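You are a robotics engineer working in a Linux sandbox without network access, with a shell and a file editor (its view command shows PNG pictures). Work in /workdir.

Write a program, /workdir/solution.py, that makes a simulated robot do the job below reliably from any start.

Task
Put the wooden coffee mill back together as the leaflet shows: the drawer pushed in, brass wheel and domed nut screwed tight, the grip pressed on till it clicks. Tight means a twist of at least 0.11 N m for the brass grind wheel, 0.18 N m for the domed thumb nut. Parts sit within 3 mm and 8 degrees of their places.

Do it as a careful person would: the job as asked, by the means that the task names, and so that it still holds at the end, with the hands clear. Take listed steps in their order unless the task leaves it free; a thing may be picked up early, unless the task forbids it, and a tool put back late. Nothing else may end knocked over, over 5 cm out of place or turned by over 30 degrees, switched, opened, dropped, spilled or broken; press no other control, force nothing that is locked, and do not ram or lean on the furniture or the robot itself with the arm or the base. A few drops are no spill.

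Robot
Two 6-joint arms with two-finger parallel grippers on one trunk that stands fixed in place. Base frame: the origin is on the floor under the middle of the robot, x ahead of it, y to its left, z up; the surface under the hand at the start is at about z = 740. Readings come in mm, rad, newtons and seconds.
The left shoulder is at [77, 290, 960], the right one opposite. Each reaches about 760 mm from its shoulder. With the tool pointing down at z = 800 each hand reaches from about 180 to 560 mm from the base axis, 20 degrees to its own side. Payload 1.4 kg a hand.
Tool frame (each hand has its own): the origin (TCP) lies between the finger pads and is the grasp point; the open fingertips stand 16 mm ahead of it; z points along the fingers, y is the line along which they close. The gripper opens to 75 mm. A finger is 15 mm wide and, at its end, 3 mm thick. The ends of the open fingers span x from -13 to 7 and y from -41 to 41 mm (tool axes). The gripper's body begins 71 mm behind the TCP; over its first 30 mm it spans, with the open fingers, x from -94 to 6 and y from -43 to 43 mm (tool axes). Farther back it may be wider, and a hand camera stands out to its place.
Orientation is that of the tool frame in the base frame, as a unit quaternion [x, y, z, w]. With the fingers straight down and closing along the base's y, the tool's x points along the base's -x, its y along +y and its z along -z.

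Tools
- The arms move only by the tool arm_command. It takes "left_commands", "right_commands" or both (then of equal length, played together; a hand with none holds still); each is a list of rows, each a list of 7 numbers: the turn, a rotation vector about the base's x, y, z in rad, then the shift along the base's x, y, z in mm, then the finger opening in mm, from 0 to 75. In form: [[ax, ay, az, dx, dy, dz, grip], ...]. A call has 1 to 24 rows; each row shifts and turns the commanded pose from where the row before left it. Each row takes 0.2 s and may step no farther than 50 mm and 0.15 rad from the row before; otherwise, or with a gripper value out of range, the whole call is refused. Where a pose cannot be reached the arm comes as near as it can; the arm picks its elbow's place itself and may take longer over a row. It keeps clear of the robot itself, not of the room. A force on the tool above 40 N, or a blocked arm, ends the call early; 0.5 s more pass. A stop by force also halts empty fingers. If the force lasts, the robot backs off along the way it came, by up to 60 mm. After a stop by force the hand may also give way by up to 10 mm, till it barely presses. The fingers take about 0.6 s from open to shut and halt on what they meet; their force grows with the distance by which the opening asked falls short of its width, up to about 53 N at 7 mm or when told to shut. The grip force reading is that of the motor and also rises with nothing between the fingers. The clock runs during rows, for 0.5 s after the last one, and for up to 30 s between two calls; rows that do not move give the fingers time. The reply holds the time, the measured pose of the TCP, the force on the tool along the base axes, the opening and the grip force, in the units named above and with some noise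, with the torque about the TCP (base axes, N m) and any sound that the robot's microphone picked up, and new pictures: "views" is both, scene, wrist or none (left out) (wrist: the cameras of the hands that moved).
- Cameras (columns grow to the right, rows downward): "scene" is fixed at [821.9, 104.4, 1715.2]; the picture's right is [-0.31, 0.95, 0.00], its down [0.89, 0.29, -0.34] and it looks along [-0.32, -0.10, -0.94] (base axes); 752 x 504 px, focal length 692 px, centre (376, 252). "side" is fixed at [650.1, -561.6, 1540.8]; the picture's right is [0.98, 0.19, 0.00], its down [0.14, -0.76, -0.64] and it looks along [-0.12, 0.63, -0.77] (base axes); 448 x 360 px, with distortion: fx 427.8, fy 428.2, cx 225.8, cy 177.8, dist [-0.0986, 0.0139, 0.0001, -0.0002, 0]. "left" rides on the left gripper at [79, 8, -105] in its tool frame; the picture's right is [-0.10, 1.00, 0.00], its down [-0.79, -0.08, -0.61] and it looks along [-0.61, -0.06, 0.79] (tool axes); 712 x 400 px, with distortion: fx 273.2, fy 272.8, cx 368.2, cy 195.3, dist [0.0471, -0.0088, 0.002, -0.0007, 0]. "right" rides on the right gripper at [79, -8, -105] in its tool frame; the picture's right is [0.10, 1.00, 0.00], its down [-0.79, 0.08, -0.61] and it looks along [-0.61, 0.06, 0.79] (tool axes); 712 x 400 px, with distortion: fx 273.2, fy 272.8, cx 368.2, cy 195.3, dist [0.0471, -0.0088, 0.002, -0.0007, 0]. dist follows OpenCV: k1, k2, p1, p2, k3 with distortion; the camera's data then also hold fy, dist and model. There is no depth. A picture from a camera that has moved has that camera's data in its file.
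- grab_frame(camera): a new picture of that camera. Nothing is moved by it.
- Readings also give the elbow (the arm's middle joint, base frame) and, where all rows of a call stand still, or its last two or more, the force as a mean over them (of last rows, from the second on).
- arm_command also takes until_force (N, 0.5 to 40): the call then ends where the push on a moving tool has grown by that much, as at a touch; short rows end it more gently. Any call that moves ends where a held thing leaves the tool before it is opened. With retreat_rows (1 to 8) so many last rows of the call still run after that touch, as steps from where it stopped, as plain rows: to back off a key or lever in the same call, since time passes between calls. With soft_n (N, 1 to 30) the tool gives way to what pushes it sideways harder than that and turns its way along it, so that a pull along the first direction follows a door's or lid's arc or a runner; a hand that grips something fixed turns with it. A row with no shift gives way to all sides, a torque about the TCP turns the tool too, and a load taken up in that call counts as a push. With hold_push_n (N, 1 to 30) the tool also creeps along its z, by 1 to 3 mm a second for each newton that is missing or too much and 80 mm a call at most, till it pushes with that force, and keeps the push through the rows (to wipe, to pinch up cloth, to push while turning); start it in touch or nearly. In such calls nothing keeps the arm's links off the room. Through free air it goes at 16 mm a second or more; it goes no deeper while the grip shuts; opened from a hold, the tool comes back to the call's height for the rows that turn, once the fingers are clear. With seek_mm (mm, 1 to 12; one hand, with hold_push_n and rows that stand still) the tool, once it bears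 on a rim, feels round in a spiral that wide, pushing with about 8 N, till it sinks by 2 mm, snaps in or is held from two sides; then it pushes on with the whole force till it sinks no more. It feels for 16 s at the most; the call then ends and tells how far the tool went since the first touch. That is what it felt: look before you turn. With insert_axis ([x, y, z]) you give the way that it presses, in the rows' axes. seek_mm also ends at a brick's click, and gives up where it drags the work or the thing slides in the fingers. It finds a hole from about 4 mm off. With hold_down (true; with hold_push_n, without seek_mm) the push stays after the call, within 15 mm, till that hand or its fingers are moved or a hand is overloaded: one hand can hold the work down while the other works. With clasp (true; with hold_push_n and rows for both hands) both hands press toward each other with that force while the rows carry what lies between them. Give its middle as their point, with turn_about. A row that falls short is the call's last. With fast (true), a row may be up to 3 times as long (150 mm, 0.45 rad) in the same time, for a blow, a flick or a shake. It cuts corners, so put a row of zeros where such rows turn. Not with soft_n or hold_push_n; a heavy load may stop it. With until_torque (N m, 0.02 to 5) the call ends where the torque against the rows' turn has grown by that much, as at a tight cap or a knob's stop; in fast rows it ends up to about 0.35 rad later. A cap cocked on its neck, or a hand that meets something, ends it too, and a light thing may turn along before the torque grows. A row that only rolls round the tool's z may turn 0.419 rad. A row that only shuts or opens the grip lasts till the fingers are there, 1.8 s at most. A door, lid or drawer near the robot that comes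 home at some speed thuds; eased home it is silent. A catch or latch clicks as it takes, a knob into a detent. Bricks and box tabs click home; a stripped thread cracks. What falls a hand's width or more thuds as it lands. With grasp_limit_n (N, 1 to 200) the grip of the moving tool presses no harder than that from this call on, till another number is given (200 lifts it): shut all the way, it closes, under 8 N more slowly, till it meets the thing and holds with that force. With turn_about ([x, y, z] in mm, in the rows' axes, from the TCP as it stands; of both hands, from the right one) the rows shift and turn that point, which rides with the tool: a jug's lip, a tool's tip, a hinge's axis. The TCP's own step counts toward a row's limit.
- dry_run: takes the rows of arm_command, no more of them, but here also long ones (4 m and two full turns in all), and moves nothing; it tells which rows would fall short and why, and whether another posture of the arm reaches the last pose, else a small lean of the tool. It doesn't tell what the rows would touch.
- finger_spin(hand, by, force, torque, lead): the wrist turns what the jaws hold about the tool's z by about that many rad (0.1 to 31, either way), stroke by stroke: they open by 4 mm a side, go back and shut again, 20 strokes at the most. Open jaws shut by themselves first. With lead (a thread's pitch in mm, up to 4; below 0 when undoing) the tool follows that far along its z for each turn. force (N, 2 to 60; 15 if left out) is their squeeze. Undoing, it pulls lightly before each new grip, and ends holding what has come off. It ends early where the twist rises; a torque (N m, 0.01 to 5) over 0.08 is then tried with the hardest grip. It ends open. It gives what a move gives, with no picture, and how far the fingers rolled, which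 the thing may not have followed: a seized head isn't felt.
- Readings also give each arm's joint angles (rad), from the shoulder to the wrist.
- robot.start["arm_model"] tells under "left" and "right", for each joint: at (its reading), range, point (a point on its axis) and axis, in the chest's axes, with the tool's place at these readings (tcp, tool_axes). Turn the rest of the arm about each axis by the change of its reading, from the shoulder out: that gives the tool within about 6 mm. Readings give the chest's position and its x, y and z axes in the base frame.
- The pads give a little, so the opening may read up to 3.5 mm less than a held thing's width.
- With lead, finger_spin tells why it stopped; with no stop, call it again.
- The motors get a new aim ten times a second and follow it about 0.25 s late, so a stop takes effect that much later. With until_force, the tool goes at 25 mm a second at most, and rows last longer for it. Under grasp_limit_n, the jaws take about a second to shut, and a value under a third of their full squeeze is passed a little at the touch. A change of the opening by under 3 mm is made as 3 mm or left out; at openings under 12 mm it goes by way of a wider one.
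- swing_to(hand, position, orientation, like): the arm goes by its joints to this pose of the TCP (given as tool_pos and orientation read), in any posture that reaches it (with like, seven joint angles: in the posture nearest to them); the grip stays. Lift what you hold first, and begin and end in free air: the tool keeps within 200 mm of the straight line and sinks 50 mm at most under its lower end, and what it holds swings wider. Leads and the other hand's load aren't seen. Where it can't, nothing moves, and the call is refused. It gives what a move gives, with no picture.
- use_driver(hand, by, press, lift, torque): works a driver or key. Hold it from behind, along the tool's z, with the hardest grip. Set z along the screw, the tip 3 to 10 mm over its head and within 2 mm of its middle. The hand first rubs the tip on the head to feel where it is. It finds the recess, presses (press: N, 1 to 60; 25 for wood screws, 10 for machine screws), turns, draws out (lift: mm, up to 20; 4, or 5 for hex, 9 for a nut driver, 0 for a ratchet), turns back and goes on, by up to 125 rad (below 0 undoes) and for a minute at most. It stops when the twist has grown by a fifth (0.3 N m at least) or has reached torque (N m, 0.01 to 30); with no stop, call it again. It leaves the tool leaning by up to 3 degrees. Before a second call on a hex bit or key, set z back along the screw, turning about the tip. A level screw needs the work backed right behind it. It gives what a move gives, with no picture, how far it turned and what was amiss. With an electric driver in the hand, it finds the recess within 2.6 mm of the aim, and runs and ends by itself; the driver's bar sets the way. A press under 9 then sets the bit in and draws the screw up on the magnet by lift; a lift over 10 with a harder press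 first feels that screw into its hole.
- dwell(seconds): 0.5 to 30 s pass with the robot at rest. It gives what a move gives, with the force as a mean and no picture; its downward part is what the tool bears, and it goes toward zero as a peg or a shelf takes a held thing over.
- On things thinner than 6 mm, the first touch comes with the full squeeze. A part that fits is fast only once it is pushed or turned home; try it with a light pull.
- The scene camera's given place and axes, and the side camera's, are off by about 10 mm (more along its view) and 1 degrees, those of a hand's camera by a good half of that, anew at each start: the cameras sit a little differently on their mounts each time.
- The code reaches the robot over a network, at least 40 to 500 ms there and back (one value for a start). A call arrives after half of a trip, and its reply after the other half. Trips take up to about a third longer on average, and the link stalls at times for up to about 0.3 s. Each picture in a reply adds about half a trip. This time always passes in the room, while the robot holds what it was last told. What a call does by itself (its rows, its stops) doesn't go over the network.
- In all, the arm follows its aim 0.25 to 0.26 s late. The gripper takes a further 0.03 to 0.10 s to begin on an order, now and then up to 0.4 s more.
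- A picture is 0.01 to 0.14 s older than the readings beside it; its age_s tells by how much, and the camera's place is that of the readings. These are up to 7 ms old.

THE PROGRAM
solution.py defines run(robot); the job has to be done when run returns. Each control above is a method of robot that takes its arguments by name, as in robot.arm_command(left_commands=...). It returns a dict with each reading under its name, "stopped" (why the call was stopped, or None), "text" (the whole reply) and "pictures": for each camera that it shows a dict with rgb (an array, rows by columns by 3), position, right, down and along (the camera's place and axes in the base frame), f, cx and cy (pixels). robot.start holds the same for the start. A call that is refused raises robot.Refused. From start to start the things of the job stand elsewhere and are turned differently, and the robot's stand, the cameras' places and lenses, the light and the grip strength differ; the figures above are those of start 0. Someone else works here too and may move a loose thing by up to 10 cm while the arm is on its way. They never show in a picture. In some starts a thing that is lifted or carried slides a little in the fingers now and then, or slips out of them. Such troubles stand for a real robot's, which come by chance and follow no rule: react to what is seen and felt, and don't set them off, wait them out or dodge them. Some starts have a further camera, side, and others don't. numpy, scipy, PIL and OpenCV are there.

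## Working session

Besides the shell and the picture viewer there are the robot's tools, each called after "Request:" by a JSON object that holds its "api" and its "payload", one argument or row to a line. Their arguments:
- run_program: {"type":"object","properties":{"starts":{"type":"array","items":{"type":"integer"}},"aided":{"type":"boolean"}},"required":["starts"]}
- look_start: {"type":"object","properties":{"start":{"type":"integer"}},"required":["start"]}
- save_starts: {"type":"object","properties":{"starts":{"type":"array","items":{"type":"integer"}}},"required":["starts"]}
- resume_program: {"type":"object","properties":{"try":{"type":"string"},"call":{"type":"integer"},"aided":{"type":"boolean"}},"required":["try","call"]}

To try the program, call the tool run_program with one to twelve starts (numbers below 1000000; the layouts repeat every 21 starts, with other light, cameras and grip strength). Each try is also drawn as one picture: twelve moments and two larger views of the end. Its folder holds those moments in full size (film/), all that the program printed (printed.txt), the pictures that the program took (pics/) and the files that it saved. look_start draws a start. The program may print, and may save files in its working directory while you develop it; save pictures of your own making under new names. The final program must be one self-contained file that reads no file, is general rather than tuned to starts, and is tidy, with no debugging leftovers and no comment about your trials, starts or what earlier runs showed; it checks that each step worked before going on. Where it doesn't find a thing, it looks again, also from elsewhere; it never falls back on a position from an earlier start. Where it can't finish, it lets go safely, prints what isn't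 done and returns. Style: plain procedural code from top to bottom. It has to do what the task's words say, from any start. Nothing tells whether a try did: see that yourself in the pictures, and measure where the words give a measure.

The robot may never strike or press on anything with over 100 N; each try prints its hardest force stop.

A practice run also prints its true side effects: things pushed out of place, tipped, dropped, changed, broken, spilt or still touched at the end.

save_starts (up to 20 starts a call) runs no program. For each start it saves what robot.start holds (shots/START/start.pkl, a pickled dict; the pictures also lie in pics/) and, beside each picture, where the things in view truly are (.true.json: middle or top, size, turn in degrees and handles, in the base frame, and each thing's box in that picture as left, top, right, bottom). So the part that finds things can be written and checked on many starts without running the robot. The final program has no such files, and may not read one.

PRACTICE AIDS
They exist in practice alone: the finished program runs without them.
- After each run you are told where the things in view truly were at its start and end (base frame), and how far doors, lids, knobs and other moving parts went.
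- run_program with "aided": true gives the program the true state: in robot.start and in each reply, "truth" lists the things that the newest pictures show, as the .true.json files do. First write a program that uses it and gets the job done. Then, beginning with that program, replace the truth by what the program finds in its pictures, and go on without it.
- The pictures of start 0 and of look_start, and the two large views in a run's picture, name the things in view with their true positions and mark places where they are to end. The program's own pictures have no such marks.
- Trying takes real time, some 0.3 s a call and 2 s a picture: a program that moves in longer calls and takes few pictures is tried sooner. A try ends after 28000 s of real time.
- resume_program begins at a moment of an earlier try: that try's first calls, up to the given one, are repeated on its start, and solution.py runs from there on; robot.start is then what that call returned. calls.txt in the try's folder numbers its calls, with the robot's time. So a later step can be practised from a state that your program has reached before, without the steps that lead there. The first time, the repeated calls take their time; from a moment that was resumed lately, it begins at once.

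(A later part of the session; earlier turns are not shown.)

```bash
cd /workdir/dev; cat p/5_motion.py p/6_survey.py
```

```text
# ---------------------------------------------------------------- keeping clear

def hand_balls(hand, gap, load=None):
    """Balls (x, y, z, radius) in the tool's axes that cover the fingers and what they hold."""
    balls = [(x, side * (gap / 2 + thick), z, thick + 0.5) for side in (1, -1)
             for back, thick, z in ((-8, 1.2, 14), (-14, 2, 7), (-19, 2.6, -1), (-24, 3.5, -11), (-29, 5.5, -23), (-36, 8.5, -38), (-48, 11.5, -55))
             for x in np.linspace(back, 6 - thick, 4)]
    if load is not None:
        name, hold = load
        points = SHAPES[name]["points"]
        points = points[np.unique(points // (EXTENT[name] / 4) @ [1, 99, 9999], return_index=True)[1]]
        balls += [(*point, 0.0) for point in apply(hold, points)]
    return np.array(balls)


def arm_balls(hand, links, balls):
    """Centres and radii of these balls on the tool, and of further ones that cover the arm, for each row of joints."""
    tool, (root, knee, bend, cuff, palm, under) = chain(hand, links)
    body = [(x, y, -86, 17) for x in (-9, -44, -79) for y in (-31, 0, 31)] + [(-44, 0, z, 33) for z in (-110, -135, -160, -180)]
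    camera = ([(x, 6 * SIDE[hand], -124, 9) for x in (0, 20, 40, 60)] + [(83, 8 * SIDE[hand], -123, 14)]
              + [(x, y + 8 * SIDE[hand], z, 2) for x, z in ((99.5, -123), (87.5, -108)) for y in (-9, 9)])
    balls, tool = np.r_[balls, body, camera], tool @ ARM[hand]["fingers"]
    upper, fore = np.linspace(0.35, 1, 13)[:, None], np.linspace(0.15, 1, 11)[:, None]
    centres = np.concatenate([balls[:, :3] @ np.swapaxes(tool[:, :3, :3], 1, 2) + tool[:, None, :3, 3],
                              root[:, None] + upper * (knee - root)[:, None], bend[:, None] + fore * (cuff - bend)[:, None],
                              np.stack([(5 * root + knee) / 6, knee, cuff, palm - 55 * under, cuff - 45 * under], 1)], 1)
    return apply(ARM[hand]["base"], centres), np.r_[balls[:, 3], np.full(13, 30.5), np.full(11, 29), 40, 45, 42, 38, 30]


def solids_of(name, pose):
    return [(pose @ local, half, rounding) for local, half, rounding in SOLIDS[name]]


def solids_but(*names):
    """The solids of all things but these, and of the places that are not this job's."""
    return KEEP_OUT + [solid for name, pose in WORLD.items() if name not in names for solid in solids_of(name, pose)]


def distance_to(solids, points):
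    """How far each point lies outside of the nearest solid."""
    nearest = np.full(points.shape[:-1], np.inf)
    for pose, half, rounding in solids:
        x, y, z = np.moveaxis(abs((points - pose[:3, 3]) @ pose[:3, :3]) - half + [rounding, rounding, 0], -1, 0)
        flat = np.hypot(np.maximum(x, 0), np.maximum(y, 0)) + np.minimum(np.maximum(x, y), 0) - rounding
        nearest = np.minimum(nearest, np.hypot(np.maximum(flat, 0), np.maximum(z, 0)) + np.minimum(np.maximum(flat, z), 0))
    return nearest


def clearance(hand, links, balls, solids, both=True):
    """The least distance from the arm to the solids, the table and the other arm, for each row of joints.

    The fingers and their load may come down to the table.
    """
    centres, radii = arm_balls(hand, links, balls)
    room = np.minimum(distance_to(solids, centres), centres[..., 2] - TABLE + 8 * (np.arange(len(radii)) < len(balls))) - radii
    if both:
        other = OTHER[hand]
        others, other_radii = arm_balls(other, link_joints(other, tool_now(other))[None], hand_balls(other, gap_of(other))[1::4])
        apart = cdist(centres.reshape(-1, 3), others[0]) - other_radii
        room = np.minimum(room, apart.min(1).reshape(room.shape) - radii - 6)
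    return room.min(1)


def room_for(hand, tools, balls, solids, both=True):
    """The clearance at true tool poses, of any array shape; -100 where the arm does not reach."""
    links = link_joints(hand, tools.reshape(-1, 4, 4))
    left = range_left(hand, links)
    room, within = np.full(len(links), -100.0), np.where(left > 0)[0]
    for part in np.array_split(within, len(within) // 400 + 1):
        if len(part):
            room[part] = np.minimum(clearance(hand, links[part], balls, solids, both), 4 + 200 * left[part])
    return room.reshape(tools.shape[:-2])


def route(hand, goal, margin, gap):
    """Corners of a way in joint space from where the arm is to the goal's joints."""
    arm = ARM[hand]
    balls, solids = hand_balls(hand, gap, arm["load"]), solids_but(*(arm["load"] or ())[:1])
    start = link_joints(hand, tool_now(hand))
    ends = np.array([start, goal])
    end_room = np.minimum(clearance(hand, ends, balls, solids), margin) - 1

    def passable(a, b):
        links = a + (b - a) * np.linspace(0, 1, int(abs(b - a).max() / 0.025) + 2)[:, None]
        needed = np.minimum((end_room + 50 * abs(links[:, None] - ends).max(2)).min(1), margin)
        return (clearance(hand, links, balls, solids) >= needed).all()

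    random = np.random.default_rng(0)
    trees, way = ([[start]], [[goal]]), [start, goal] if passable(start, goal) else None
    for turn in range(1500):
        if way:
            break
        near, far = trees[turn % 2], trees[1 - turn % 2]
        wander = 0.15 + turn / 600
        corner = near[random.integers(len(near))][-1] + wander * (random.normal(0, [0.5, 1, 1, 1, 0.6, 0.6]) - [0, 0.6, 0, 0, 0, 0])
        branch = min(near, key=lambda path: abs(path[-1] - corner).sum())
        if range_left(hand, corner) > 0 and clearance(hand, corner[None], balls, solids)[0] > margin and passable(branch[-1], corner):
            near.append(branch + [corner])
            for other in sorted(far, key=lambda path: abs(path[-1] - corner).sum())[:2]:
                if not way and passable(corner, other[-1]):
                    way = (near[-1] + other[::-1])[::1 - 2 * (turn % 2)]
    if not way:
        raise Trouble(f"the {hand} arm finds no free way")
    corners = way[:1]
    while len(way) > 1:
        way = way[next(k for k in range(len(way) - 1, 0, -1) if k == 1 or passable(way[0], way[k])):]
        corners.append(way[0])
    return corners


# ---------------------------------------------------------------- moving

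def read_pose(hand):
    reading = LINK["reading"]
    return pose_of(Rotation.from_quat(reading[hand + "_orientation"]).as_matrix(), reading[hand + "_tool_pos"])


def posture(hand):
    """The motors' angles, and by how much they trail their aim."""
    joints = unchain(hand, read_pose(hand))
    return joints, unchain(hand, ARM[hand]["aim"]) - joints


def tool_now(hand):
    return true_tool(hand, *posture(hand))


def gap_of(hand):
    return float(np.clip(LINK["reading"][hand + "_finger_gap"], 0, 75))


def force_on(hand):
    reading = LINK["reading"]
    return np.array(reading.get(hand + "_mean force", reading[hand + "_force"]), float)


def send(hand, aims, opening=None, rest=1, **options):
    """Sets the fingers, plays a row of commanded poses and rests for some rows; returns why it was stopped, if it was."""
    arm, steps = ARM[hand], []
    if opening is not None:
        arm["opening"], steps = float(np.clip(opening, 0, 75)), [np.zeros(6)]
    for aim in aims:
        # The robot takes shifts in tenths of a millimetre.
        steps.append(np.rint(step_between(arm["aim"], aim) * ROW_GRAIN) / ROW_GRAIN)
        arm["aim"] = nudged(arm["aim"], steps[-1])
    # A stretched arm goes on swinging for a while.
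    rest += 5 * (unchain(hand, arm["aim"])[2] < 0.85)
    rows = np.array([[*step[3:], *step[:3], arm["opening"]] for step in steps + [np.zeros(6)] * rest])
    for part in np.array_split(rows, -(-len(rows) // 24)):
        LINK["reading"] = LINK["robot"].arm_command(**{hand + "_commands": part.tolist()}, **options)
        LINK["heard"] += str(LINK["reading"].get("heard", ""))
        stopped = LINK["reading"]["stopped"] or next((key for key in LINK["reading"] if "out of reach" in key), None)
        if stopped:
            arm["aim"] = read_pose(hand)
            break
    if arm["load"]:
        name, hold = arm["load"]
        WORLD[name] = tool_now(hand) @ hold
        if gap_of(hand) < 0.3 * arm["held"]:
            arm["load"] = None
            forget(name)
            raise Trouble(f"the {name} slipped out of the fingers")
    return stopped


def paced(hand, aims, pace):
    """Picks poses along a fine row of joint angles: they ease in and out, and no step is much longer than pace (mm)."""
    poses = chain(hand, np.clip(aims, JOINT_LOW, JOINT_HIGH))[0]
    steps = step_between(poses[:-1], poses[1:])
    turns = np.maximum(np.linalg.norm(steps[:, 3:], axis=1), abs(np.diff(aims, axis=0)).max(1))
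    length = np.r_[0, np.cumsum(np.maximum(np.linalg.norm(steps[:, :3], axis=1) / pace, turns / min(0.11, 0.02 * pace)) + 1e-9)]
    count = int(np.ceil(length[-1] + min(2.5, 2 * length[-1])))
    speed = np.minimum(np.minimum(np.arange(1, count + 1), np.arange(count, 0, -1)), 3)
    at = np.interp(np.cumsum(speed) / speed.sum() * length[-1], length, np.arange(len(poses)))
    index = np.minimum(at.astype(int), len(steps) - 1)
    return nudged(poses[index], steps[index] * (at - index)[:, None])


def between(start, end, count=12):
    return nudged(start, np.linspace(0, 1, count)[:, None] * step_between(start, end))


def aims_for(hand, tools, push=None):
    """The motors' angles for true poses, led by what it takes to bear the load and to push (N, N m) at the tool."""
    arm = ARM[hand]
    motors = motor_joints(hand, link_joints(hand, tools))
    wrench = np.r_[0, 0, WEIGHT.get(arm["load"][0], 0) if arm["load"] else 0, 0, 0, 0] + (0 if push is None else push)
    return motors + (jacobian(hand, motors) @ wrench[..., None])[..., 0] / STIFFNESS


def follow(hand, tools, pace=20.0, push=None, **options):
    """Moves through a fine row of true poses, which begins where the tool is."""
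    aims = aims_for(hand, tools, push)
    aims += FRICTION * np.clip(np.gradient(aims, axis=0) * len(aims) / (2 * FRICTION), -1, 1)
    aims += np.linspace(1, 0, len(aims))[:, None] * (unchain(hand, ARM[hand]["aim"]) - aims[0])
    return send(hand, paced(hand, aims, pace), **options)


def glide(hand, tool, pace=15.0, **options):
    return follow(hand, between(tool_now(hand), tool), pace, **options)


def travel(hand, tool, pace=32.0, margin=14.0, **options):
    """Goes to a true pose by a free way."""
    corners = route(hand, link_joints(hand, tool), margin, options.get("opening", gap_of(hand)))
    for a, b in zip(corners, corners[1:]):
        if follow(hand, ARM[hand]["base"] @ chain(hand, np.linspace(a, b, 40))[0] @ ARM[hand]["fingers"], pace, **options):
            raise Trouble(f"the {hand} arm was stopped on its way")


def settle(hand, tool, flat=0.6, high=1.0, tries=8):
    """Leads the motors till the soft arm rests at a true pose; returns whether it got there."""
    gain, last = np.ones(6), np.zeros(6)
    for attempt in range(tries + 1):
        now = tool_now(hand)
        miss = step_between(now, tool)
        if np.hypot(*miss[:2]) < flat and abs(miss[2]) < high and np.linalg.norm(miss[3:]) < 0.8 * DEGREE:
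            return True
        if attempt < tries:
            aim = unchain(hand, ARM[hand]["aim"])
            change = link_joints(hand, tool) - link_joints(hand, now)
            lead = aim - aims_for(hand, now)
            loose = np.clip(FRICTION - lead * np.sign(change), 0, 2 * FRICTION) * np.clip(change / (0.5 * FRICTION), -1, 1)
            gain, last = np.where(change * last < 0, 0.65 * gain, np.minimum(1.2 * gain, 1)), change
            send(hand, paced(hand, np.linspace(aim, aim + gain * (change + 0.7 * loose), 6), 15))
    return False


# ---------------------------------------------------------------- getting to know the room

def begin(robot):
    LINK.update(robot=robot, reading=robot.start, heard="")
    for hand in SIDE:
        ARM[hand] = {"mount": np.linalg.inv(read_pose(hand)) @ camera_pose(robot.start["pictures"][hand]),
                     "errors": USUAL_ERRORS, "base": base_of(hand, USUAL_ERRORS), "fingers": np.eye(4),
                     "aim": read_pose(hand), "opening": 75.0, "load": None, "held": 0.0}


def park(hand):
    rest = tool_pose([390, 400 * SIDE[hand], 1020], 0, 20 * DEGREE)
    if np.linalg.norm(step_between(tool_now(hand), rest)[:3]) > 30:
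        travel(hand, rest)


def watching(hand, eyes, target, pitches, turns=0.0):
    """Tool poses that put the hand's camera at these places, facing a target."""
    sight = target - eyes
    tools = tool_pose(np.zeros(3), np.arctan2(sight[:, 1], sight[:, 0]) + turns, pitches)
    return shifted(tools, eyes - tools[:, :3, :3] @ eye_of(hand)[:3, 3])


def calibration_views(hand, count=17):
    """Pictures of the work from postures that are as unlike as can be."""
    random, target = np.random.default_rng(1), WORLD[MILL][:3, 3] + 70 * UP
    eyes = random.uniform([370, 30, 830], [660, 340, 1060], (2500, 3)) * [1, SIDE[hand], 1]
    sight = target - eyes
    pitches = np.arctan2(np.hypot(*sight.T[:2]), -sight[:, 2]) + random.uniform(-38, -10, len(eyes)) * DEGREE
    tools = watching(hand, eyes, target, pitches, random.uniform(-0.45, 0.45, len(eyes)))
    tools = (tools @ upright(np.zeros(3), random.uniform(-0.25, 0.25, len(eyes))))[abs(pitches - 0.45) < 0.53]
    tools = tools[room_for(hand, tools, hand_balls(hand, 75), solids_but()) > 32]
    links = link_joints(hand, tools) * [1.5, 1, 1, 1, 1, 0.7]
    chosen = [0]
    while len(chosen) < count:
        chosen.append(int(cdist(links, links[chosen]).min(1).argmax()))
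    views, last = [], chosen[0]
    while chosen:
        last = chosen.pop(int(cdist(links[[last]], links[chosen]).argmin()))
        travel(hand, tools[last], margin=24, opening=(75, 45, 20)[len(views) % 3], rest=2)
        views.append(look(hand))
    park(hand)
    return views


def find_fingers(hand, views):
    """Finds where the fingers stand before the hand's camera."""
    fingers, camera = np.eye(4), mount_of(hand, ARM[hand]["errors"])
    trust = 1 / np.r_[1.5, 1.5, 1.5, np.full(3, 0.3 * DEGREE)] ** 2
    for reach in (6, 4, 3, 2, 1.5, 1.5):
        system, pull = np.diag(trust), -trust * step_between(np.eye(4), fingers)
        for view in views:
            view = {**view, "pose": camera}
            places = {side: np.linalg.inv(camera) @ pose for side, pose in finger_poses(fingers, view["gap"]).items()}
            for side, place in places.items():
                shape = {**FINGERS[side], "sharp": FINGERS[side]["sharp"] & False}
                index = outline(view, shape, place, [apply(places[-side], FINGERS[-side]["triangles"])])
                index = index[shape["points"][index, 2] > -35]
                if len(index) > 4:
                    points, offset, rate, weight = edge_rows(view, shape, camera @ place, index, reach)
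                    rows = np.c_[rate, np.cross(points, rate)]
                    system += rows.T @ (rows * weight[:, None]) / len(views)
                    pull += rows.T @ (weight * offset) / len(views)
        fingers = nudged(fingers, np.linalg.solve(system, pull))
    ARM[hand]["fingers"] = fingers


def calibrate_arms():
    """Calibrates both arms while the things' places are known only roughly; returns the pictures taken."""
    rough = [box(320, 450, TABLE, TABLE + 30, (610, 0)), post(95, TABLE, TABLE + 85, WORLD[MILL][:2, 3]),
             post(25, TABLE, TABLE + 195, WORLD[MILL][:2, 3])]
    KEEP_OUT.extend(rough)
    views = [view for hand in SIDE for view in calibration_views(hand)]
    del KEEP_OUT[-len(rough):]
    agreeing = calibrate(views)
    for hand in SIDE:
        own = [view for view in views if view["camera"] == hand]
        if sum(count > 25 for view, count in zip(views, agreeing) if view["camera"] == hand) < 9:
            raise Trouble(f"the {hand} arm could not be calibrated")
        find_fingers(hand, own)
    return [placed_view({**view, "slack": POSE_SLACK / 4}, view["pose"]) for view in views]


def level_on_mill(views):
    """Finds the mill in the hands' pictures and sets the room's frame level with its foot; returns the views in that frame."""
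    turned = WORLD[MILL] @ upright(np.zeros(3), np.arange(-1, 2) * 3 * DEGREE)
    mill, _ = best_place(views[::4], MILL, turned, grid(54, 3, np.arange(-12, 13, 4)))
    mill = fit(views[::2], {MILL: mill}, {MILL: np.r_[5, 5, 5, np.full(3, 2 * DEGREE)]}, (8, 6, 4, 3, 2, 2))[0][MILL]
    mill, _ = best_place(views, MILL, mill @ ALIKE[MILL], np.zeros((1, 3)))
    poses, quality, _ = fit(views, {MILL: mill}, {MILL: np.r_[5, 5, 5, np.full(3, 2 * DEGREE)]}, (3, 2, 1.5, 1.2))
    if quality[MILL][0] < 0.45:
        raise Trouble("the hand cameras do not find the mill")
    WORLD[MILL] = upright([*poses[MILL][:2, 3], TABLE], yaw_of(poses[MILL]))
    change = WORLD[MILL] @ np.linalg.inv(poses[MILL])
    for hand in SIDE:
        ARM[hand]["base"] = change @ ARM[hand]["base"]
    return [placed_view(view, change @ view["pose"]) for view in views]


def register(scene, views):
    """Finds from the known things where the scene camera truly is; returns its view from there."""
    poses, _, cameras = fit([scene] + views, dict(WORLD), dict.fromkeys(WORLD, STANDING), (8, 6, 4, 3, 2, 2, 1.5, 1.2))
    WORLD.update(poses)
    LINK["scene"] = cameras[0]
    return placed_view(scene, cameras[0])


def find_all(views, scene):
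    """Finds the leaflet and the parts, the large ones first."""
    seen, _ = best_place([scene], MILL, [WORLD[MILL]], grid(60, 1.5))
    scene = placed_view(scene, shifted(scene["pose"], WORLD[MILL][:3, 3] - seen[:3, 3]))
    WORLD[LEAFLET] = fit(views, {LEAFLET: find_leaflet(scene)}, {LEAFLET: STANDING}, (12, 9, 6, 4, 3, 2, 1.5, 1.2))[0][LEAFLET]
    for names, slack in ((EASIEST_FIRST[:4], 12), (EASIEST_FIRST[4:], 4)):
        scene = register(scene, views[::2])
        for name in names:
            locate(name, [{**scene, "slack": SCENE_SLACK * slack / 60}], views, slack)
    register(scene, views)


def survey():
    """Gets to know the arms, the cameras and the things on the table."""
    for hand in SIDE:
        glide(hand, tool_pose(tool_now(hand)[:3, 3] + [30, 0, 35], 0, 20 * DEGREE), 25)
    for hand in SIDE:
        park(hand)
    scene = look("scene")
    for _, pose in sightings(scene, MILL, 1):
        WORLD[MILL], WORLD[LEAFLET] = pose, find_leaflet(scene)
    if MILL not in WORLD:
        raise Trouble("the mill is not seen")
    views = level_on_mill(calibrate_arms())
    find_all(views, look("scene"))
    WORLD[SPINDLE] = WORLD[MILL]
    MOUNTED.append(SPINDLE)
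```

```bash
cd /workdir/dev; cat p/7_handle.py
```

```text
# ---------------------------------------------------------------- choosing grasps

CORNER = np.array([5.0, 0.0, 15.0])  # the lowest point of leaning fingers, in the tool's axes
# Per thing: where that corner takes it, and its width there. The mill is taken by its collar, the drawer by front and knob.
GRASP = {MILL: 86.5 * UP, DRAWER: np.array([2, -14.6, 17.5]), CONE: 15.5 * UP, BURR: 8 * UP, SLEEVE: 7 * UP, HOPPER: 41 * UP,
         WHEEL: 3 * UP, LOCK: 2 * UP, CRANK: 8.5 * UP, NUT: 3 * UP, GRIP: 19 * UP}
WIDTH = {MILL: 57, DRAWER: 29, CONE: 18, BURR: 44, SLEEVE: 16, HOPPER: 20, WHEEL: 31, LOCK: 24, CRANK: 22, NUT: 26, GRIP: 29}
RIM, RIM_WIDTH, STEEPEST = np.array([-13, -3.65, 28]), 7.3, 56 * DEGREE  # fingers that lean farther take the drawer by its front's rim
DRAWER_WAY = ((94, 0), (70, 0), (46, 0), (94, 35), (46, 32))  # how far out and how high the held drawer comes
FLUSH = 1.8  # a drawer that stands out by less is home
# Per part: how high its foot stands on the mill when it is just set on, and when it is home.
SET_ON = {CONE: 85.0, BURR: 85.0, SLEEVE: 111.0, HOPPER: 91.0, WHEEL: 151.0, LOCK: 153.4, CRANK: 161.5, NUT: 183.0, GRIP: 173.0}
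HOME = {**SET_ON, WHEEL: 141.0, NUT: 177.0, GRIP: 169.0}
CAUGHT = 4.0  # a part that is seen so much too high has caught on an edge
SPINDLE_TOP, PIN_TOP, GRIP_HEIGHT = 190.0, 183.5, 37.2
THREAD_PITCH = {WHEEL: 1.5, NUT: 1.0}
TWIST = {WHEEL: 0.2, NUT: 0.28}  # N m
HEADINGS, PITCHES = np.meshgrid(np.arange(0, 360, 5) * DEGREE, np.arange(25, 62, 3) * DEGREE)
STANDING = np.r_[8, 8, 0.3, 1e-3, 1e-3, 0.1]
NEARBY = np.r_[2.5, 2.5, 1.5, 1e-3, 1e-3, 0.04]
IN_HAND = np.r_[3, 3, 3, np.full(3, 3 * DEGREE)]
REACHES = (6, 5, 4, 3, 2, 1.5, 1.2)
LEAST_SHARE = 0.28
CRANK_DROOP = pose_of(spin([0, 3.5 * DEGREE, 0]))  # till the nut holds it level
CRANK_LEAD = 4 * DEGREE  # the nut drags the crank round by about so much


def note_pose(name, pose):
    """Notes where a thing is; what is mounted goes along with the mill."""
    for rider in MOUNTED * (name == MILL):
        WORLD[rider] = pose @ np.linalg.inv(WORLD[MILL]) @ WORLD[rider]
    WORLD[name] = pose


def forget(name):
    WORLD.pop(name, None)
    if name in MOUNTED:
        MOUNTED.remove(name)


def note_seen(views, name, pose):
    """Notes where pictures from above show a thing; the hopper's spokes alone tell how it is turned."""
    note_pose(name, best_turn(views[:3], SPOKES, pose) if name == HOPPER else pose)


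def axle_for(name):
    return PIN if name == GRIP else SPINDLE


def turn_of(name):
    return yaw_of(np.linalg.inv(WORLD[MILL]) @ WORLD[name])


def seat_pose(name, height, turn=0.0):
    """A part's pose at some height over its seat, turned from the way the mill stands."""
    x, y = WORLD.get(axle_for(name), WORLD[MILL] @ upright(THROW))[:2, 3]
    return upright([x, y, WORLD[MILL][2, 3] + height], yaw_of(WORLD[MILL]) + turn)


def drawer_pose(mill, out, lift=0.0):
    """The drawer's pose when it is drawn out of a mill by so much."""
    return mill @ upright([0, -44.5 - out, 14 + lift])


def height_of(name):
    return WORLD[name][2, 3] - WORLD[MILL][2, 3]


def tip_for(name):
    return PIN_TOP if name == GRIP else SPINDLE_TOP


def heading_of(tool):
    return np.arctan2(-tool[0, 1], tool[1, 1])


def grasp_pose(name, pose, heading, pitch):
    """The tool's pose for taking a part that stands at this pose, with the heading counted from the part's own."""
    point = np.where(np.expand_dims(pitch, -1) > STEEPEST, RIM, GRASP[name]) if name == DRAWER else GRASP[name]
    tool = tool_pose(apply(pose, point), yaw_of(pose) + heading, pitch) @ upright(-CORNER)
    if name in (MILL, DRAWER):
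        return tool
    # Steep pads lie mostly ahead of their corner, flat ones behind it; a round part belongs in their middle.
    return shifted(tool, np.expand_dims(-5 / np.tan(2 * pitch), -1) * level(yaw_of(pose) + heading))


def tool_for(hand, pose):
    """The tool's pose that puts the held part at this pose."""
    return pose @ np.linalg.inv(ARM[hand]["load"][1])


def ease_of(hand, name, pose, lifts=(0, 40), but=()):
    """For each pitch and heading, how well the hand holds a thing at this pose and at some heights above it.

    It is about 140 with room all round, 100 with next to none, and below 0 where it cannot be done.
    """
    suits = {MILL: PITCHES > 46 * DEGREE, DRAWER: HEADINGS == 0, HOPPER: abs(np.sin(HEADINGS)) < 0.55}.get(name, PITCHES > 0)
    tools = grasp_pose(name, pose, HEADINGS[suits], PITCHES[suits])
    balls, solids = hand_balls(hand, WIDTH[name] + 14), solids_but(name, *but)
    room = np.min([room_for(hand, shifted(tools, lift * UP), balls, solids, False) for lift in lifts], axis=0)
    links = link_joints(hand, tools)
    ease = np.full(HEADINGS.shape, -1000.0)
    ease[suits] = (92 + 4 * np.minimum(room, 2) + 3 * np.minimum(room, 6) + np.minimum(room, 20) - 900 * (room < -2.5)
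                   + 0.03 * SIDE[hand] * pose[1, 3] - 8 * (links[:, 4] ** 2 + links[:, 5] ** 2) - 60 * (PITCHES[suits] - 0.72) ** 2)
    return ease - 30 * np.sin(HEADINGS) ** 2 * (name == HOPPER)


def best_ease(name, pose, but=()):
    return max(ease_of(hand, name, pose, but=but).max() for hand in SIDE)


def choose_grasp(name, placing, turns):
    """The best way to take a thing and put it where each hand has the given ease, turned by one of some steps of heading.

    Returns how good it is, the hand, its pose for taking the thing, and the turn.
    """
    choices = []
    for hand in placing:
        taking = ease_of(hand, name, WORLD[name])
        ease = np.array([np.minimum(taking, goal) + 0.2 * np.maximum(taking, goal) for goal in
                         (np.roll(placing[hand], -turn, axis=1) for turn in turns)]) / 1.2
        turn, row, column = np.unravel_index(ease.argmax(), ease.shape)
        choices.append((ease.max(), hand, grasp_pose(name, WORLD[name], HEADINGS[row, column], PITCHES[row, column]), HEADINGS[0, turns[turn]]))
    return max(choices, key=lambda choice: choice[0])


def grasp_for_seat(name):
    placing = {hand: ease_of(hand, name, seat_pose(name, SET_ON[name]), (0, tip_for(name) + 22 - SET_ON[name])) for hand in SIDE}
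    if name in TWIST:
        placing = {hand: np.min([np.roll(ease, step, axis=1) for step in range(15)], axis=0) for hand, ease in placing.items()}
    return choose_grasp(name, placing, {CRANK: [0], HOPPER: [0, 36]}.get(name, range(72)))


def loose_things():
    return [name for name in WORLD if name not in (MILL, LEAFLET, *MOUNTED)]


def footprint(name):
    """Points along the foot of a thing's outline, in its own axes."""
    points = SHAPES[name]["points"] * [1, 1, 0] + 6 * UP
    return points[np.unique(points // 8 @ [1, 99, 0], return_index=True)[1]]


def free_spot(name, needed):
    """A place on the table, away from the needed balls, to which a hand can bring a thing: that grasp and the thing's pose there."""
    spots = grid(340, 20) + [540, 0, TABLE]
    spots = spots[abs(spots[:, 0] - 540) < 150]
    turned = upright(np.zeros(3), 20 * DEGREE if name == DRAWER else yaw_of(WORLD[name]))
    needed = needed[needed[:, 2] - needed[:, 3] < TABLE + 65]
    room = np.minimum(distance_to(solids_but(name), spots[:, None] + apply(turned, footprint(name))).min(1),
                      (distance_to(solids_of(name, turned), needed[:, :3] - spots[:, None]) - needed[:, 3]).min(1, initial=99) + 15)
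    merit = np.minimum(room, 60) - 0.1 * np.linalg.norm(spots - WORLD[name][:3, 3], axis=1) - 0.1 * abs(spots[:, 0] - 560) - 1000 * (room < 25)
    choices = []
    for k in np.argsort(-merit)[:60:2]:
        pose = shifted(turned, spots[k])
        if merit[k] > -500 and sum(choice[0] > 0 for choice in choices) < 4:
            placing = {hand: ease_of(hand, name, pose) for hand in SIDE}
            worth, hand, tool, turn = choose_grasp(name, placing, range(72) if name in ROUND else [0])
            choices.append((worth + 0.3 * merit[k] + 0.5 * min(placing[hand].max() - 135, 0), hand, tool, pose @ upright(np.zeros(3), turn)))
    if not choices or max(choice[0] for choice in choices) < 0:
        raise Trouble(f"there is no free place for the {name}")
    return max(choices, key=lambda choice: choice[0])[1:]


def swept_by_mill(goal):
    """Points that the mill's foot, and the knob of a drawer that is in, pass on the way to a new pose."""
    foot = footprint(MILL)
    foot = np.r_[foot[abs(foot[:, :2]).max(1) > 60], np.array([[-10, -74, 25], [10, -74, 25]])[:2 * (DRAWER in MOUNTED)]]
    return np.concatenate([apply(pose, foot) for pose in between(WORLD[MILL], goal, 7)[2:]])


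def knob_push(mill, solids):
    """The best way for the right hand to push the drawer home with the back of a finger: its room and its last pose."""
    headings, pitches = (values.ravel() for values in np.meshgrid(np.arange(-5, 41, 4) * DEGREE, np.arange(26, 60, 4) * DEGREE))
    tools = tool_pose(apply(drawer_pose(mill, 0), [2, -31.5, 17]), yaw_of(mill) + headings, pitches) @ upright(-CORNER)
    room = np.min([room_for("right", shifted(tools, lift * UP - out * mill[:3, 1]), hand_balls("right", 0), solids, False)
                   for out, lift in ((0, 0), (60, 0), (60, 30))], axis=0)
    best = (np.minimum(room, 12) - 4 * abs(headings)).argmax()
    return room[best], tools[best]


def plan_drawer():
    """A pose of the mill in which the right hand can put the drawer in, the balls of room that this needs, and what lies in them."""
    start, loose = WORLD[MILL], loose_things()
    fixed, pitches = KEEP_OUT + solids_of(LEAFLET, WORLD[LEAFLET]), PITCHES[2:11, 0]
    taking = ease_of("right", DRAWER, WORLD[DRAWER], but=(MILL, SPINDLE))[2:11, 0]
    moves = np.array([[x, y, 0, 0, 0, turn * DEGREE] for x in range(-45, 61, 15) for y in range(-45, 46, 15) for turn in range(0, -76, -8)])
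    efforts = 0.15 * np.linalg.norm(moves[:, :2], axis=1) + 15 * abs(moves[:, 5]) + 12 * moves.any(1)
    best = (np.inf, None, None, None)
    for move, effort in zip(moves[efforts.argsort()], np.sort(efforts)):
        if effort > best[0]:
            break
        mill = nudged(start, move)
        tools = np.array([grasp_pose(DRAWER, drawer_pose(mill, out, lift), 0, pitches) for out, lift in DRAWER_WAY])
        if (range_left("right", link_joints("right", tools)) < 0.06).any(0).all():
            continue
        swept = swept_by_mill(mill)
        if move.any() and distance_to(fixed, swept).min() < 6:
            continue
        solids, balls = fixed + solids_of(MILL, mill) + solids_of(SPINDLE, mill), hand_balls("right", WIDTH[DRAWER] + 12)
        room = room_for("right", tools, balls, solids, False).min(0)
        push_room, push = knob_push(mill, solids)
        if min(room.max(), push_room) < 3:
            continue
        body = np.concatenate([apply(drawer_pose(mill, out), footprint(DRAWER) - 8 * UP) for out in (60, 100)])
        pushing = np.array([shifted(push, -out * mill[:3, 1]) for out in (0, 50)])
        shared = np.r_[np.c_[body, np.full(len(body), 4.0)], np.c_[swept, np.full(len(swept), 2.0)][:len(swept) * move.any()]]
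        for k in np.where(room > 3)[0]:
            centres, radii = arm_balls("right", link_joints("right", np.r_[tools[:3, k], pushing]), balls)
            needed = np.r_[shared, np.c_[centres.reshape(-1, 3), np.tile(radii, 5)]]
            gaps = {name: (distance_to(solids_of(name, WORLD[name]), part[:, :3]) - part[:, 3]).min(initial=99)
                    for name, part in ((name, needed if name != DRAWER else shared[len(body):]) for name in loose)}
            way = [name for name in loose if gaps[name] < 4 or name == DRAWER and taking[k] < 88]
            cost = effort + 60 * len(way) + 2 * max(12 - min(room[k], push_room), 0) + max(12 - min(gaps[name] for name in loose if name not in way), 0)
            if cost < best[0]:
                best = (cost, mill, needed, way)
    if best[1] is None:
        raise Trouble("the mill cannot be turned so that the drawer goes in")
    return best[1:]


def ease_in_turn(name, mill):
    """How well a part can be taken and set on when its turn has come, with the mill at some pose."""
    known = dict(WORLD)
    note_pose(MILL, mill)
    for earlier in PARTS[1:PARTS.index(name)]:
        WORLD[earlier] = seat_pose(earlier, HOME[earlier])
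    ease = grasp_for_seat(name)[0]
    WORLD.update(known)
    return ease


def plan_rest(first):
    """A pose of the mill, near its first one, in which even the hardest part is easy to take and to set on."""
    now, away = WORLD[MILL], step_between(first, WORLD[MILL])
    moves = np.array([[x, y, 0, 0, 0, turn * DEGREE] for x, y, _ in grid(30, 15) if np.hypot(x, y) < 35 for turn in (0, -16, 16)])
    efforts = 4 + 0.1 * np.linalg.norm(moves[:, :2], axis=1) + 8 * abs(moves[:, 5])
    choices = [(0, now)] * bool(np.hypot(*away[:2]) < 40 and abs(away[5]) < 22 * DEGREE)
    choices += [(efforts[k], nudged(first, moves[k])) for k in efforts.argsort()]
    eases, best = dict.fromkeys(PARTS[1:], 0), (-np.inf, now)
    for effort, mill in choices:
        if effort and distance_to(solids_but(MILL, *MOUNTED), swept_by_mill(mill)).min() < 5:
            continue
        merit = 112 - effort
        for name in sorted(eases, key=eases.get):
            if merit > best[0]:
                eases[name] = ease_in_turn(name, mill)
                merit = min(merit, eases[name] - effort)
        if merit > best[0]:
            best = (merit, mill)
    return best[1]
```

```bash
cd /workdir/dev; cat p/8_act.py
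```

```text
# ---------------------------------------------------------------- taking and putting down

def refit(views, spreads, reaches=REACHES, least=LEAST_SHARE):
    """Updates the poses of some things from pictures, if enough of each outline is found; returns whether it was."""
    poses, quality, _ = fit(views, {name: WORLD[name] for name in spreads}, spreads, reaches)
    if min(share for share, _ in quality.values()) < least:
        return False
    for name, pose in poses.items():
        note_pose(name, pose)
    return True


def confirm(views, name):
    """Makes sure by pictures that a thing stands on the table, within a finger's width of where it should."""
    known = upright([*WORLD[name][:2, 3], TABLE], yaw_of(WORLD[name]))
    turns = np.arange(-21, 22, 3) * DEGREE if name not in ROUND else np.zeros(1)
    searched, _ = best_place(views, name, known @ upright(np.zeros(3), turns), grid(10.5, 1.5))
    (stayed, (stayed_share, _)), (moved, (moved_share, _)) = (
        [result[name] for result in fit(views, {name: pose}, {name: NEARBY}, REACHES)[:2]] for pose in (known, searched))
    if max(stayed_share, moved_share - 0.12) < LEAST_SHARE:
        if name != MILL:
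            forget(name)
        raise Trouble(f"the {name} is not where it was")
    note_seen(views, name, moved if moved_share > stayed_share + 0.12 else stayed)


def width_for(name, tool):
    return RIM_WIDTH if name == DRAWER and -tool[2, 2] < np.cos(STEEPEST) else WIDTH[name]


def shut_on(hand, name, width):
    send(hand, [], 0, rest=2, grasp_limit_n=200)
    if not max(width - 6, 3) < gap_of(hand) < width + 2:
        raise Trouble(f"the fingers have missed the {name}")


def take(hand, name, tool):
    """Picks a standing part up, after a close look at where it stands."""
    hold, width = np.linalg.inv(tool) @ WORLD[name], width_for(name, tool)
    travel(hand, shifted(tool, 40 * UP), opening=width + 14, rest=2)
    confirm([look(hand)], name)
    tool = WORLD[name] @ np.linalg.inv(hold)
    if room_for(hand, tool, hand_balls(hand, width + 14), solids_but(name)) < -3.5:
        raise Trouble(f"the {name} cannot be taken that way")
    glide(hand, shifted(tool, 4 * UP), 10)
    glide(hand, tool, 3)
    if not settle(hand, tool, 1.0, 1.0, 4) and np.linalg.norm(step_between(tool_now(hand), tool)[:3]) > 4:
        raise Trouble(f"the fingers do not get down to the {name}")
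    shut_on(hand, name, width)
    ARM[hand].update(load=(name, np.linalg.inv(tool_now(hand)) @ WORLD[name]), held=gap_of(hand), origin=WORLD[name])
    glide(hand, shifted(tool, 40 * UP), 12)


def let_go(hand, lift):
    """Opens the fingers and lifts them clear of what they held."""
    ARM[hand]["load"] = None
    send(hand, [], max(gap_of(hand), ARM[hand]["held"]) + 12)
    glide(hand, shifted(tool_now(hand), lift * UP), 14)


def put_down(hand, pose):
    """Stands the held part on the table."""
    name = ARM[hand]["load"][0]
    travel(hand, tool_for(hand, shifted(pose, 40 * UP)), 20)
    glide(hand, tool_for(hand, shifted(pose, 7 * UP)), 8)
    glide(hand, tool_for(hand, shifted(pose, -1.5 * UP)), 3)
    let_go(hand, 40)
    confirm([look(hand)], name)


def move_aside(name, needed):
    hand, tool, pose = free_spot(name, needed)
    take(hand, name, tool)
    put_down(hand, pose)
    park(hand)


def mill_is_at(goal):
    move = step_between(WORLD[MILL], goal)
    return np.hypot(*move[:2]) < 6 and abs(move[5]) < 3 * DEGREE


def shift_mill(goal):
    """Takes the mill by its collar and slides it to a new pose, so gently that the drawer is not shaken out."""
    choices = []
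    for hand in SIDE:
        tools = np.array([grasp_pose(MILL, pose, HEADINGS[PITCHES > 46 * DEGREE], PITCHES[PITCHES > 46 * DEGREE]) for pose in (WORLD[MILL], goal)])
        room = np.min([room_for(hand, shifted(tools, lift * UP), hand_balls(hand, 72), solids_but(MILL, *MOUNTED), False) for lift in (0, 30)], axis=(0, 1))
        merit = np.minimum(room, 25) - 8 * (link_joints(hand, tools)[..., 4:] ** 2).sum((0, 2)) + 75 * tools[0, :, 2, 0] - 1000 * (room < 3)
        choices.append((merit.max(), hand, tools[0, merit.argmax()]))
    merit, hand, tool = max(choices, key=lambda choice: choice[0])
    if merit < -500:
        raise Trouble("no hand can slide the mill")
    hold = np.linalg.inv(tool) @ WORLD[MILL]
    travel(hand, shifted(tool, 25 * UP - 45 * level(heading_of(tool))), opening=75, rest=2)
    confirm([look(hand)], MILL)
    tool = WORLD[MILL] @ np.linalg.inv(hold)
    glide(hand, shifted(tool, 12 * UP))
    glide(hand, tool, 3)
    settle(hand, tool, 1.0, 0.8, 4)
    shut_on(hand, MILL, WIDTH[MILL])
    for _ in range(3):
        hold = np.linalg.inv(tool_now(hand)) @ WORLD[MILL]
        if mill_is_at(goal) or room_for(hand, goal @ np.linalg.inv(hold), hand_balls(hand, 72), solids_but(MILL, *MOUNTED)) < 3:
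            break
        move = step_between(WORLD[MILL], goal) * [1, 1, 0, 0, 0, 55]
        drag = move / np.linalg.norm(move) * [5, 5, 0, 0, 0, 0.33]
        follow(hand, between(tool_now(hand), goal @ np.linalg.inv(hold)), 1.5, push=drag + np.r_[4 * UP, 0, 0, 0])
        glide(hand, tool_now(hand), rest=2)
        note_pose(MILL, tool_now(hand) @ hold)
        confirm([look(hand)], MILL)
    glide(hand, shifted(tool_now(hand), 12 * UP), 5, opening=75)
    glide(hand, shifted(tool_now(hand), 18 * UP - 45 * level(heading_of(tool_now(hand)))), rest=2)
    confirm([look(hand)], MILL)
    park(hand)


# ---------------------------------------------------------------- the drawer

def drawn_out():
    return (np.linalg.inv(WORLD[DRAWER]) @ drawer_pose(WORLD[MILL], 0))[1, 3]


def inspect_drawer():
    """Finds from the side and from above where the mill is, and the drawer in the fingers; returns whether it did."""
    views = [look("right"), {**look("scene"), "slack": SCENE_SLACK / 6}]
    if not refit(views, {MILL: NEARBY, DRAWER: IN_HAND}):
        return False
    ARM["right"]["load"] = DRAWER, np.linalg.inv(tool_now("right")) @ WORLD[DRAWER]
    return True


def insert_drawer():
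    """Takes the drawer with the right hand, rests its back on the mill's foot and slides it half way in."""
    pitches = PITCHES[PITCHES[:, 0] < STEEPEST, 0]
    tools = np.array([grasp_pose(DRAWER, drawer_pose(WORLD[MILL], out, lift), 0, pitches) for out, lift in DRAWER_WAY])
    room = room_for("right", tools, hand_balls("right", WIDTH[DRAWER] + 12), solids_but(DRAWER), False).min(0)
    ease = np.minimum(ease_of("right", DRAWER, WORLD[DRAWER])[:len(pitches), 0], 100 + 3 * np.minimum(room, 12) - 1000 * (room < 0))
    if ease.max() < 0:
        raise Trouble("there is no room to put the drawer in")
    take("right", DRAWER, grasp_pose(DRAWER, WORLD[DRAWER], 0, pitches[ease.argmax()]))
    travel("right", tool_for("right", drawer_pose(WORLD[MILL], 98, 35)), 20)
    for _ in range(4):
        glide("right", tool_for("right", drawer_pose(WORLD[MILL], 98, 12)), 6, rest=2)
        if not inspect_drawer():
            raise Trouble("the drawer and its slot are not seen")
        settle("right", tool_for("right", drawer_pose(WORLD[MILL], 91, 6)), 1.5, 2.0, 2)
        settle("right", tool_for("right", drawer_pose(WORLD[MILL], 89, 2)), 0.8, 1.2, 4)
        for out in (78, 62, 46):
            glide("right", tool_for("right", drawer_pose(WORLD[MILL], out, 2)), 4)
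            if drawn_out() > out + 7:
                break
        if inspect_drawer() and drawn_out() < 54:
            let_go("right", 32)
            MOUNTED.append(DRAWER)
            return
        glide("right", tool_for("right", drawer_pose(WORLD[MILL], 96, 3)), 6)
    raise Trouble("the drawer does not go into its slot")


def measure_drawer(view, farthest):
    """Finds in a picture how far the drawer stands out of the mill."""
    confirm([view], MILL)
    drawer, _ = best_place([view], DRAWER, [drawer_pose(WORLD[MILL], 0)], np.arange(0, farthest, 0.5)[:, None] * -WORLD[MILL][:3, 1])
    level_spread = np.r_[2.5, 2.5, 0.1, 1e-3, 1e-3, 0.02]
    poses = fit([view], {MILL: WORLD[MILL], DRAWER: drawer}, {MILL: level_spread, DRAWER: level_spread}, (4, 3, 2, 1.5, 1.2, 1))[0]
    WORLD[DRAWER] = drawer_pose(WORLD[MILL], (np.linalg.inv(poses[DRAWER]) @ drawer_pose(poses[MILL], 0))[1, 3])


def push_drawer_home():
    """Pushes the knob with the back of a finger till the drawer is flush."""
    for beyond in (8, 13, 18):
        room, tool = knob_push(WORLD[MILL], solids_but(DRAWER))
        if room < -3:
            raise Trouble("there is no room to push the drawer home")
        outward = -WORLD[MILL][:3, 1]
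        start = shifted(tool, (drawn_out() + 9) * outward)
        travel("right", shifted(start, 30 * UP), opening=0, grasp_limit_n=10)
        glide("right", start, 6)
        settle("right", start, 1.5, 2.0, 3)
        glide("right", shifted(tool, -beyond * outward), 4)
        glide("right", shifted(tool, 14 * outward), 6)
        glide("right", shifted(tool, 14 * outward + 30 * UP), 10, rest=2)
        measure_drawer(look("right"), 55)
        if drawn_out() < FLUSH:
            return
    raise Trouble("the drawer does not go home")


# ---------------------------------------------------------------- setting parts on

def watch(hand, name, height, across):
    """Brings the hand's camera to where it sees a part at some height over its seat, and the seat, at about a right angle to a heading."""
    random = np.random.default_rng(2)
    bearings, slopes = random.uniform(-np.pi, np.pi, 2000), random.uniform(5, 40, 2000) * DEGREE
    distances, target = random.uniform(190, 280, 2000), seat_pose(name, height)[:3, 3]
    eyes = target + distances[:, None] * (np.sin(slopes)[:, None] * UP - np.cos(slopes)[:, None] * level(bearings))
    tools = watching(hand, eyes, target, np.pi / 2 - slopes - random.uniform(18, 40, 2000) * DEGREE)
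    room = room_for(hand, tools, hand_balls(hand, 75), solids_but())
    seat = np.linalg.inv(tools @ eye_of(hand)) @ seat_pose(name, HOME[name])[:, 3]
    merit = (np.minimum(room, 45) - 1000 * (room < 20) - 60 * np.cos(bearings - across) ** 2 - 0.1 * distances - 20 * abs(slopes - 0.3)
             - 8 * (link_joints(hand, tools)[:, 4:] ** 2).sum(1) + 200 * np.minimum(seat[:, 1] / seat[:, 2] + 0.5, 0))
    if merit.max() < -500:
        raise Trouble(f"the {hand} hand finds no place to watch from")
    travel(hand, tools[merit.argmax()], opening=75, rest=2)


def both_views(hand):
    """Pictures of both hand cameras, in the frame of this hand."""
    return [look(hand), {**look(OTHER[hand]), "slack": 3 * POSE_SLACK}]


def inspect_hold(hand):
    """Finds, with both hand cameras, how the held part sits in the fingers and where its seat is."""
    name, views = ARM[hand]["load"][0], both_views(hand)
    if not refit(views, {MILL: NEARBY}):
        raise Trouble("the mill is not where it was")
    WORLD[name] = best_place(views, name, [WORLD[name]], grid(7.5, 1.5, np.arange(-9, 5, 1.5)))[0]
    spreads = {MILL: NEARBY, name: IN_HAND}
    if height_of(name) > tip_for(name):
        spreads[axle_for(name)] = NEARBY * [1, 1, 0.3, 1, 1, 1]
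    if not refit(views, spreads, (5, 4, 3, 2, 1.5, 1.2)):
        raise Trouble(f"the {name} is not seen in the fingers")
    ARM[hand]["load"] = name, np.linalg.inv(tool_now(hand)) @ WORLD[name]


def feel_in(hand, name, turn, radius):
    """Moves a part that has caught on an edge round in a circle, with a light push."""
    tool, share = tool_for(hand, seat_pose(name, height_of(name) - 8, turn)), np.linspace(0, 1, 40)
    widths = radius * np.minimum(1, 5 * np.minimum(share, 1 - share))
    follow(hand, shifted(tool, widths[:, None] * level(3 * np.pi * share)), 2.5)


def lower(hand, name, turn):
    """Lets the held part down over the spindle or the pin, as far as it goes; returns whether it is set on."""
    tip, floor = tip_for(name), SET_ON[name]
    heights = np.r_[tip + 1.5, np.arange(tip - 6, floor, -10), floor - 2]
    for height in heights[heights < height_of(name)]:
        glide(hand, tool_for(hand, seat_pose(name, height, turn)), 4)
        for radius in (2.5, 4, 5.5):
            if height_of(name) > height + 4.5:
                feel_in(hand, name, turn, radius)
        if height_of(name) > height + 4.5:
            break
    return height_of(name) < floor + 3


def set_on(hand, name, turn):
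    """Carries the held part to the mill and sets it on, with the other hand's camera watching."""
    tip = tip_for(name)
    travel(hand, tool_for(hand, seat_pose(name, tip + 28, turn)), 20)
    glide(hand, tool_for(hand, seat_pose(name, tip + 13, turn)), 6)
    watch(OTHER[hand], name, tip - 15, heading_of(tool_now(hand)))
    for _ in range(5):
        inspect_hold(hand)
        if height_of(name) > tip + 1:
            settle(hand, tool_for(hand, seat_pose(name, tip + 7, turn)), 1.0, 2.0, 3)
        if lower(hand, name, turn):
            return
        glide(hand, shifted(tool_now(hand), 9 * UP), 4)
    raise Trouble(f"the {name} does not go on")


def rise_from(hand, name):
    """Lets go of a part on the mill, lifts the fingers over the spindle and looks how the part sits."""
    let_go(hand, max(WORLD[MILL][2, 3] + 205 - apply(tool_now(hand), CORNER)[2], 28))
    find_seated(both_views(hand), name)


def find_seated(views, name, least=LEAST_SHARE):
    """Finds how high a part sits on the spindle or the pin, and how it is turned."""
    refit(views, {MILL: NEARBY})
    pose = seat_pose(name, HOME[name], turn_of(name))
    if name == CRANK:
        pose = best_turn(views, CRANK, pose if NUT in MOUNTED else pose @ CRANK_DROOP)
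    WORLD[name] = best_place(views, name, [pose], np.arange(-2, tip_for(name) - HOME[name] + 3)[:, None] * UP)[0]
    if not refit(views, {MILL: NEARBY, name: np.r_[0.7, 0.7, 2, DEGREE, DEGREE, 3 * DEGREE]}, (4, 3, 2, 1.5, 1.2), least):
        forget(name)
        raise Trouble(f"the {name} is not seen on the mill")
    note_seen(views, name, WORLD[name])


def leave_on(hand, name, turn):
    """Lets go of a part that is set on; takes it again if it has caught on an edge or, not being round, points the wrong way."""
    MOUNTED.append(name)
    for tries_left in (2, 1, 0):
        tool = tool_now(hand)
        rise_from(hand, name)
        miss, caught = wrapped(turn - turn_of(name)) * (name not in ROUND), height_of(name) > SET_ON[name] + CAUGHT
        if not tries_left or not caught and abs(miss) < 2.5 * DEGREE:
            return
        glide(hand, shifted(tool, 6 * UP), 10)
        glide(hand, tool, 3)
        shut_on(hand, name, WIDTH[name])
        ARM[hand]["load"] = name, np.linalg.inv(tool_now(hand)) @ WORLD[name]
        tool = swung(tool_now(hand), WORLD[SPINDLE][:3, 3], miss)
        glide(hand, tool, 3)
        settle(hand, tool, 2.0, 3.0, 2)
        if caught:
            lower(hand, name, turn_of(name))


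def look_at_seat(name):
    """Looks from two sides whether a part is on the mill, and how it sits there."""
    for hand in SIDE:
        watch(hand, name, HOME[name] + 25, 45 * DEGREE * SIDE[hand])
    WORLD.setdefault(name, seat_pose(name, HOME[name]))
    if name not in MOUNTED:
        MOUNTED.append(name)
    find_seated(both_views("right"), name, 0.5)
    for hand in SIDE:
        park(hand)


# ---------------------------------------------------------------- screwing and pressing

def stroke(name, headings, pitch):
    """Tool poses round a part on the spindle, from one heading in the room to another."""
    return grasp_pose(name, seat_pose(name, height_of(name) + 1), np.linspace(*headings, 30) - yaw_of(WORLD[MILL]), pitch)


def widest_stroke(name):
    """The hand that best turns a part on the spindle, its pitch and the two headings between which it does."""
    seat, choices = seat_pose(name, HOME[name] + 1), []
    for hand in SIDE:
        easy = ease_of(hand, name, seat, (0, 12, 45)) - 1000 * (range_left(hand, link_joints(hand, grasp_pose(name, seat, HEADINGS, PITCHES))) < 0.15)
        for steps in range(8, 22):
            span = np.min([np.roll(easy, step, axis=1) for step in range(steps + 1)], axis=0) - 100 * abs(PITCHES - 0.6) + 4 * steps
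            row, column = np.unravel_index(span.argmax(), span.shape)
            first = wrapped(HEADINGS[row, column] + yaw_of(WORLD[MILL]))
            choices.append((span.max(), hand, PITCHES[row, column], first, first - steps * HEADINGS[0, 1]))
    if max(choices)[0] < 0:
        raise Trouble(f"no hand has room to turn the {name}")
    return max(choices)[1:]


def twist(hand, name):
    """Turns the gripped part slowly with the hardest grip; returns whether its twist stopped the hand."""
    shut_on(hand, name, WIDTH[name])
    aims = [swung(ARM[hand]["aim"], WORLD[SPINDLE][:3, 3], -step * DEGREE) for step in range(1, 21)]
    return "torque" in str(send(hand, aims, until_torque=TWIST[name]))


def start_thread(hand):
    """Gives the held part its first turn on the thread, with a light push."""
    park(OTHER[hand])
    turning = np.array([swung(tool_now(hand), WORLD[SPINDLE][:3, 3], angle) for angle in np.linspace(0, -65 * DEGREE, 20)])
    follow(hand, turning, push=np.r_[-2 * UP, 0, 0, 0])
    ARM[hand]["load"] = None


def screw_down(name):
    """Runs a part down its thread with a grip that slips, and tightens it till it has stopped the hand twice in a row."""
    hand, pitch, first, last = widest_stroke(name)
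    park(OTHER[hand])
    travel(hand, shifted(stroke(name, (first, last), pitch)[15], 42 * UP), opening=WIDTH[name] + 12, rest=2)
    find_seated([look(hand)], name)
    glide(hand, stroke(name, (first, last), pitch)[15], 8)
    stops = 0
    for _ in range(50):
        follow(hand, stroke(name, (heading_of(tool_now(hand)), first), pitch), opening=WIDTH[name] + 12)
        near = height_of(name) < HOME[name] + 1.5
        end = first - 20 * DEGREE if stops else last + 22 * DEGREE * near
        follow(hand, stroke(name, (first, end), pitch), opening=0, grasp_limit_n=9)
        if gap_of(hand) < WIDTH[name] - 6:
            raise Trouble(f"the fingers have slid off the {name}")
        stops = stops + 1 if near and twist(hand, name) else 0
        if stops == 2:
            break
        WORLD[name] = seat_pose(name, max(height_of(name) - THREAD_PITCH[name] * (first - end) / (2 * np.pi), HOME[name]))
    rise_from(hand, name)
    if stops < 2:
        raise Trouble(f"the {name} does not get tight")
    if name == NUT:
        find_seated(both_views(hand) + [look("scene")], CRANK)


def press_grip():
    """Presses on the grip with shut fingers, harder and harder, till it clicks."""
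    tools = tool_pose(WORLD[GRIP][:3, 3] * [1, 1, 0] + (WORLD[MILL][2, 3] + HOME[GRIP] + GRIP_HEIGHT + 2) * UP, HEADINGS, PITCHES - 15 * DEGREE) @ upright(-CORNER)
    choices = []
    for hand in SIDE:
        links, pressing = link_joints(hand, tools), aims_for(hand, tools, np.r_[-30 * UP, 0, 0, 0])
        room = room_for(hand, tools, hand_balls(hand, 0), solids_but(GRIP), False)
        left = np.minimum(range_left(hand, links), np.minimum(pressing - JOINT_LOW, JOINT_HIGH - pressing).min(-1))
        merit = np.minimum(room, 15) + 100 * np.minimum(left, 0.25) - 40 * PITCHES - 30 * links[..., 4] ** 2 - 1000 * (room < 3)
        choices.append((merit.max(), hand, tools[np.unravel_index(merit.argmax(), merit.shape)]))
    _, hand, tool = max(choices, key=lambda choice: choice[0])
    park(OTHER[hand])
    travel(hand, shifted(tool, 25 * UP), opening=0, grasp_limit_n=10)
    glide(hand, shifted(tool, 5 * UP), 5)
    settle(hand, shifted(tool, 4 * UP), 0.8, 1.5, 3)
    glide(hand, tool, 3)
    LINK["heard"] = ""
    for force in (4, 9, 13, 16, 18, 20, 22, 24, 0):
        if not (force and clicked()):
            aims = np.linspace(unchain(hand, ARM[hand]["aim"]), aims_for(hand, tool, np.r_[-force * UP, 0, 0, 0]), 12)
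            send(hand, paced(hand, aims, 6 if force else 15), rest=2)
    glide(hand, shifted(tool, 25 * UP), rest=2)
    if not clicked():
        raise Trouble("the grip does not click")
    find_seated(both_views(hand), GRIP)


def clicked():
    return "snap" in LINK["heard"] or "click" in LINK["heard"]
```

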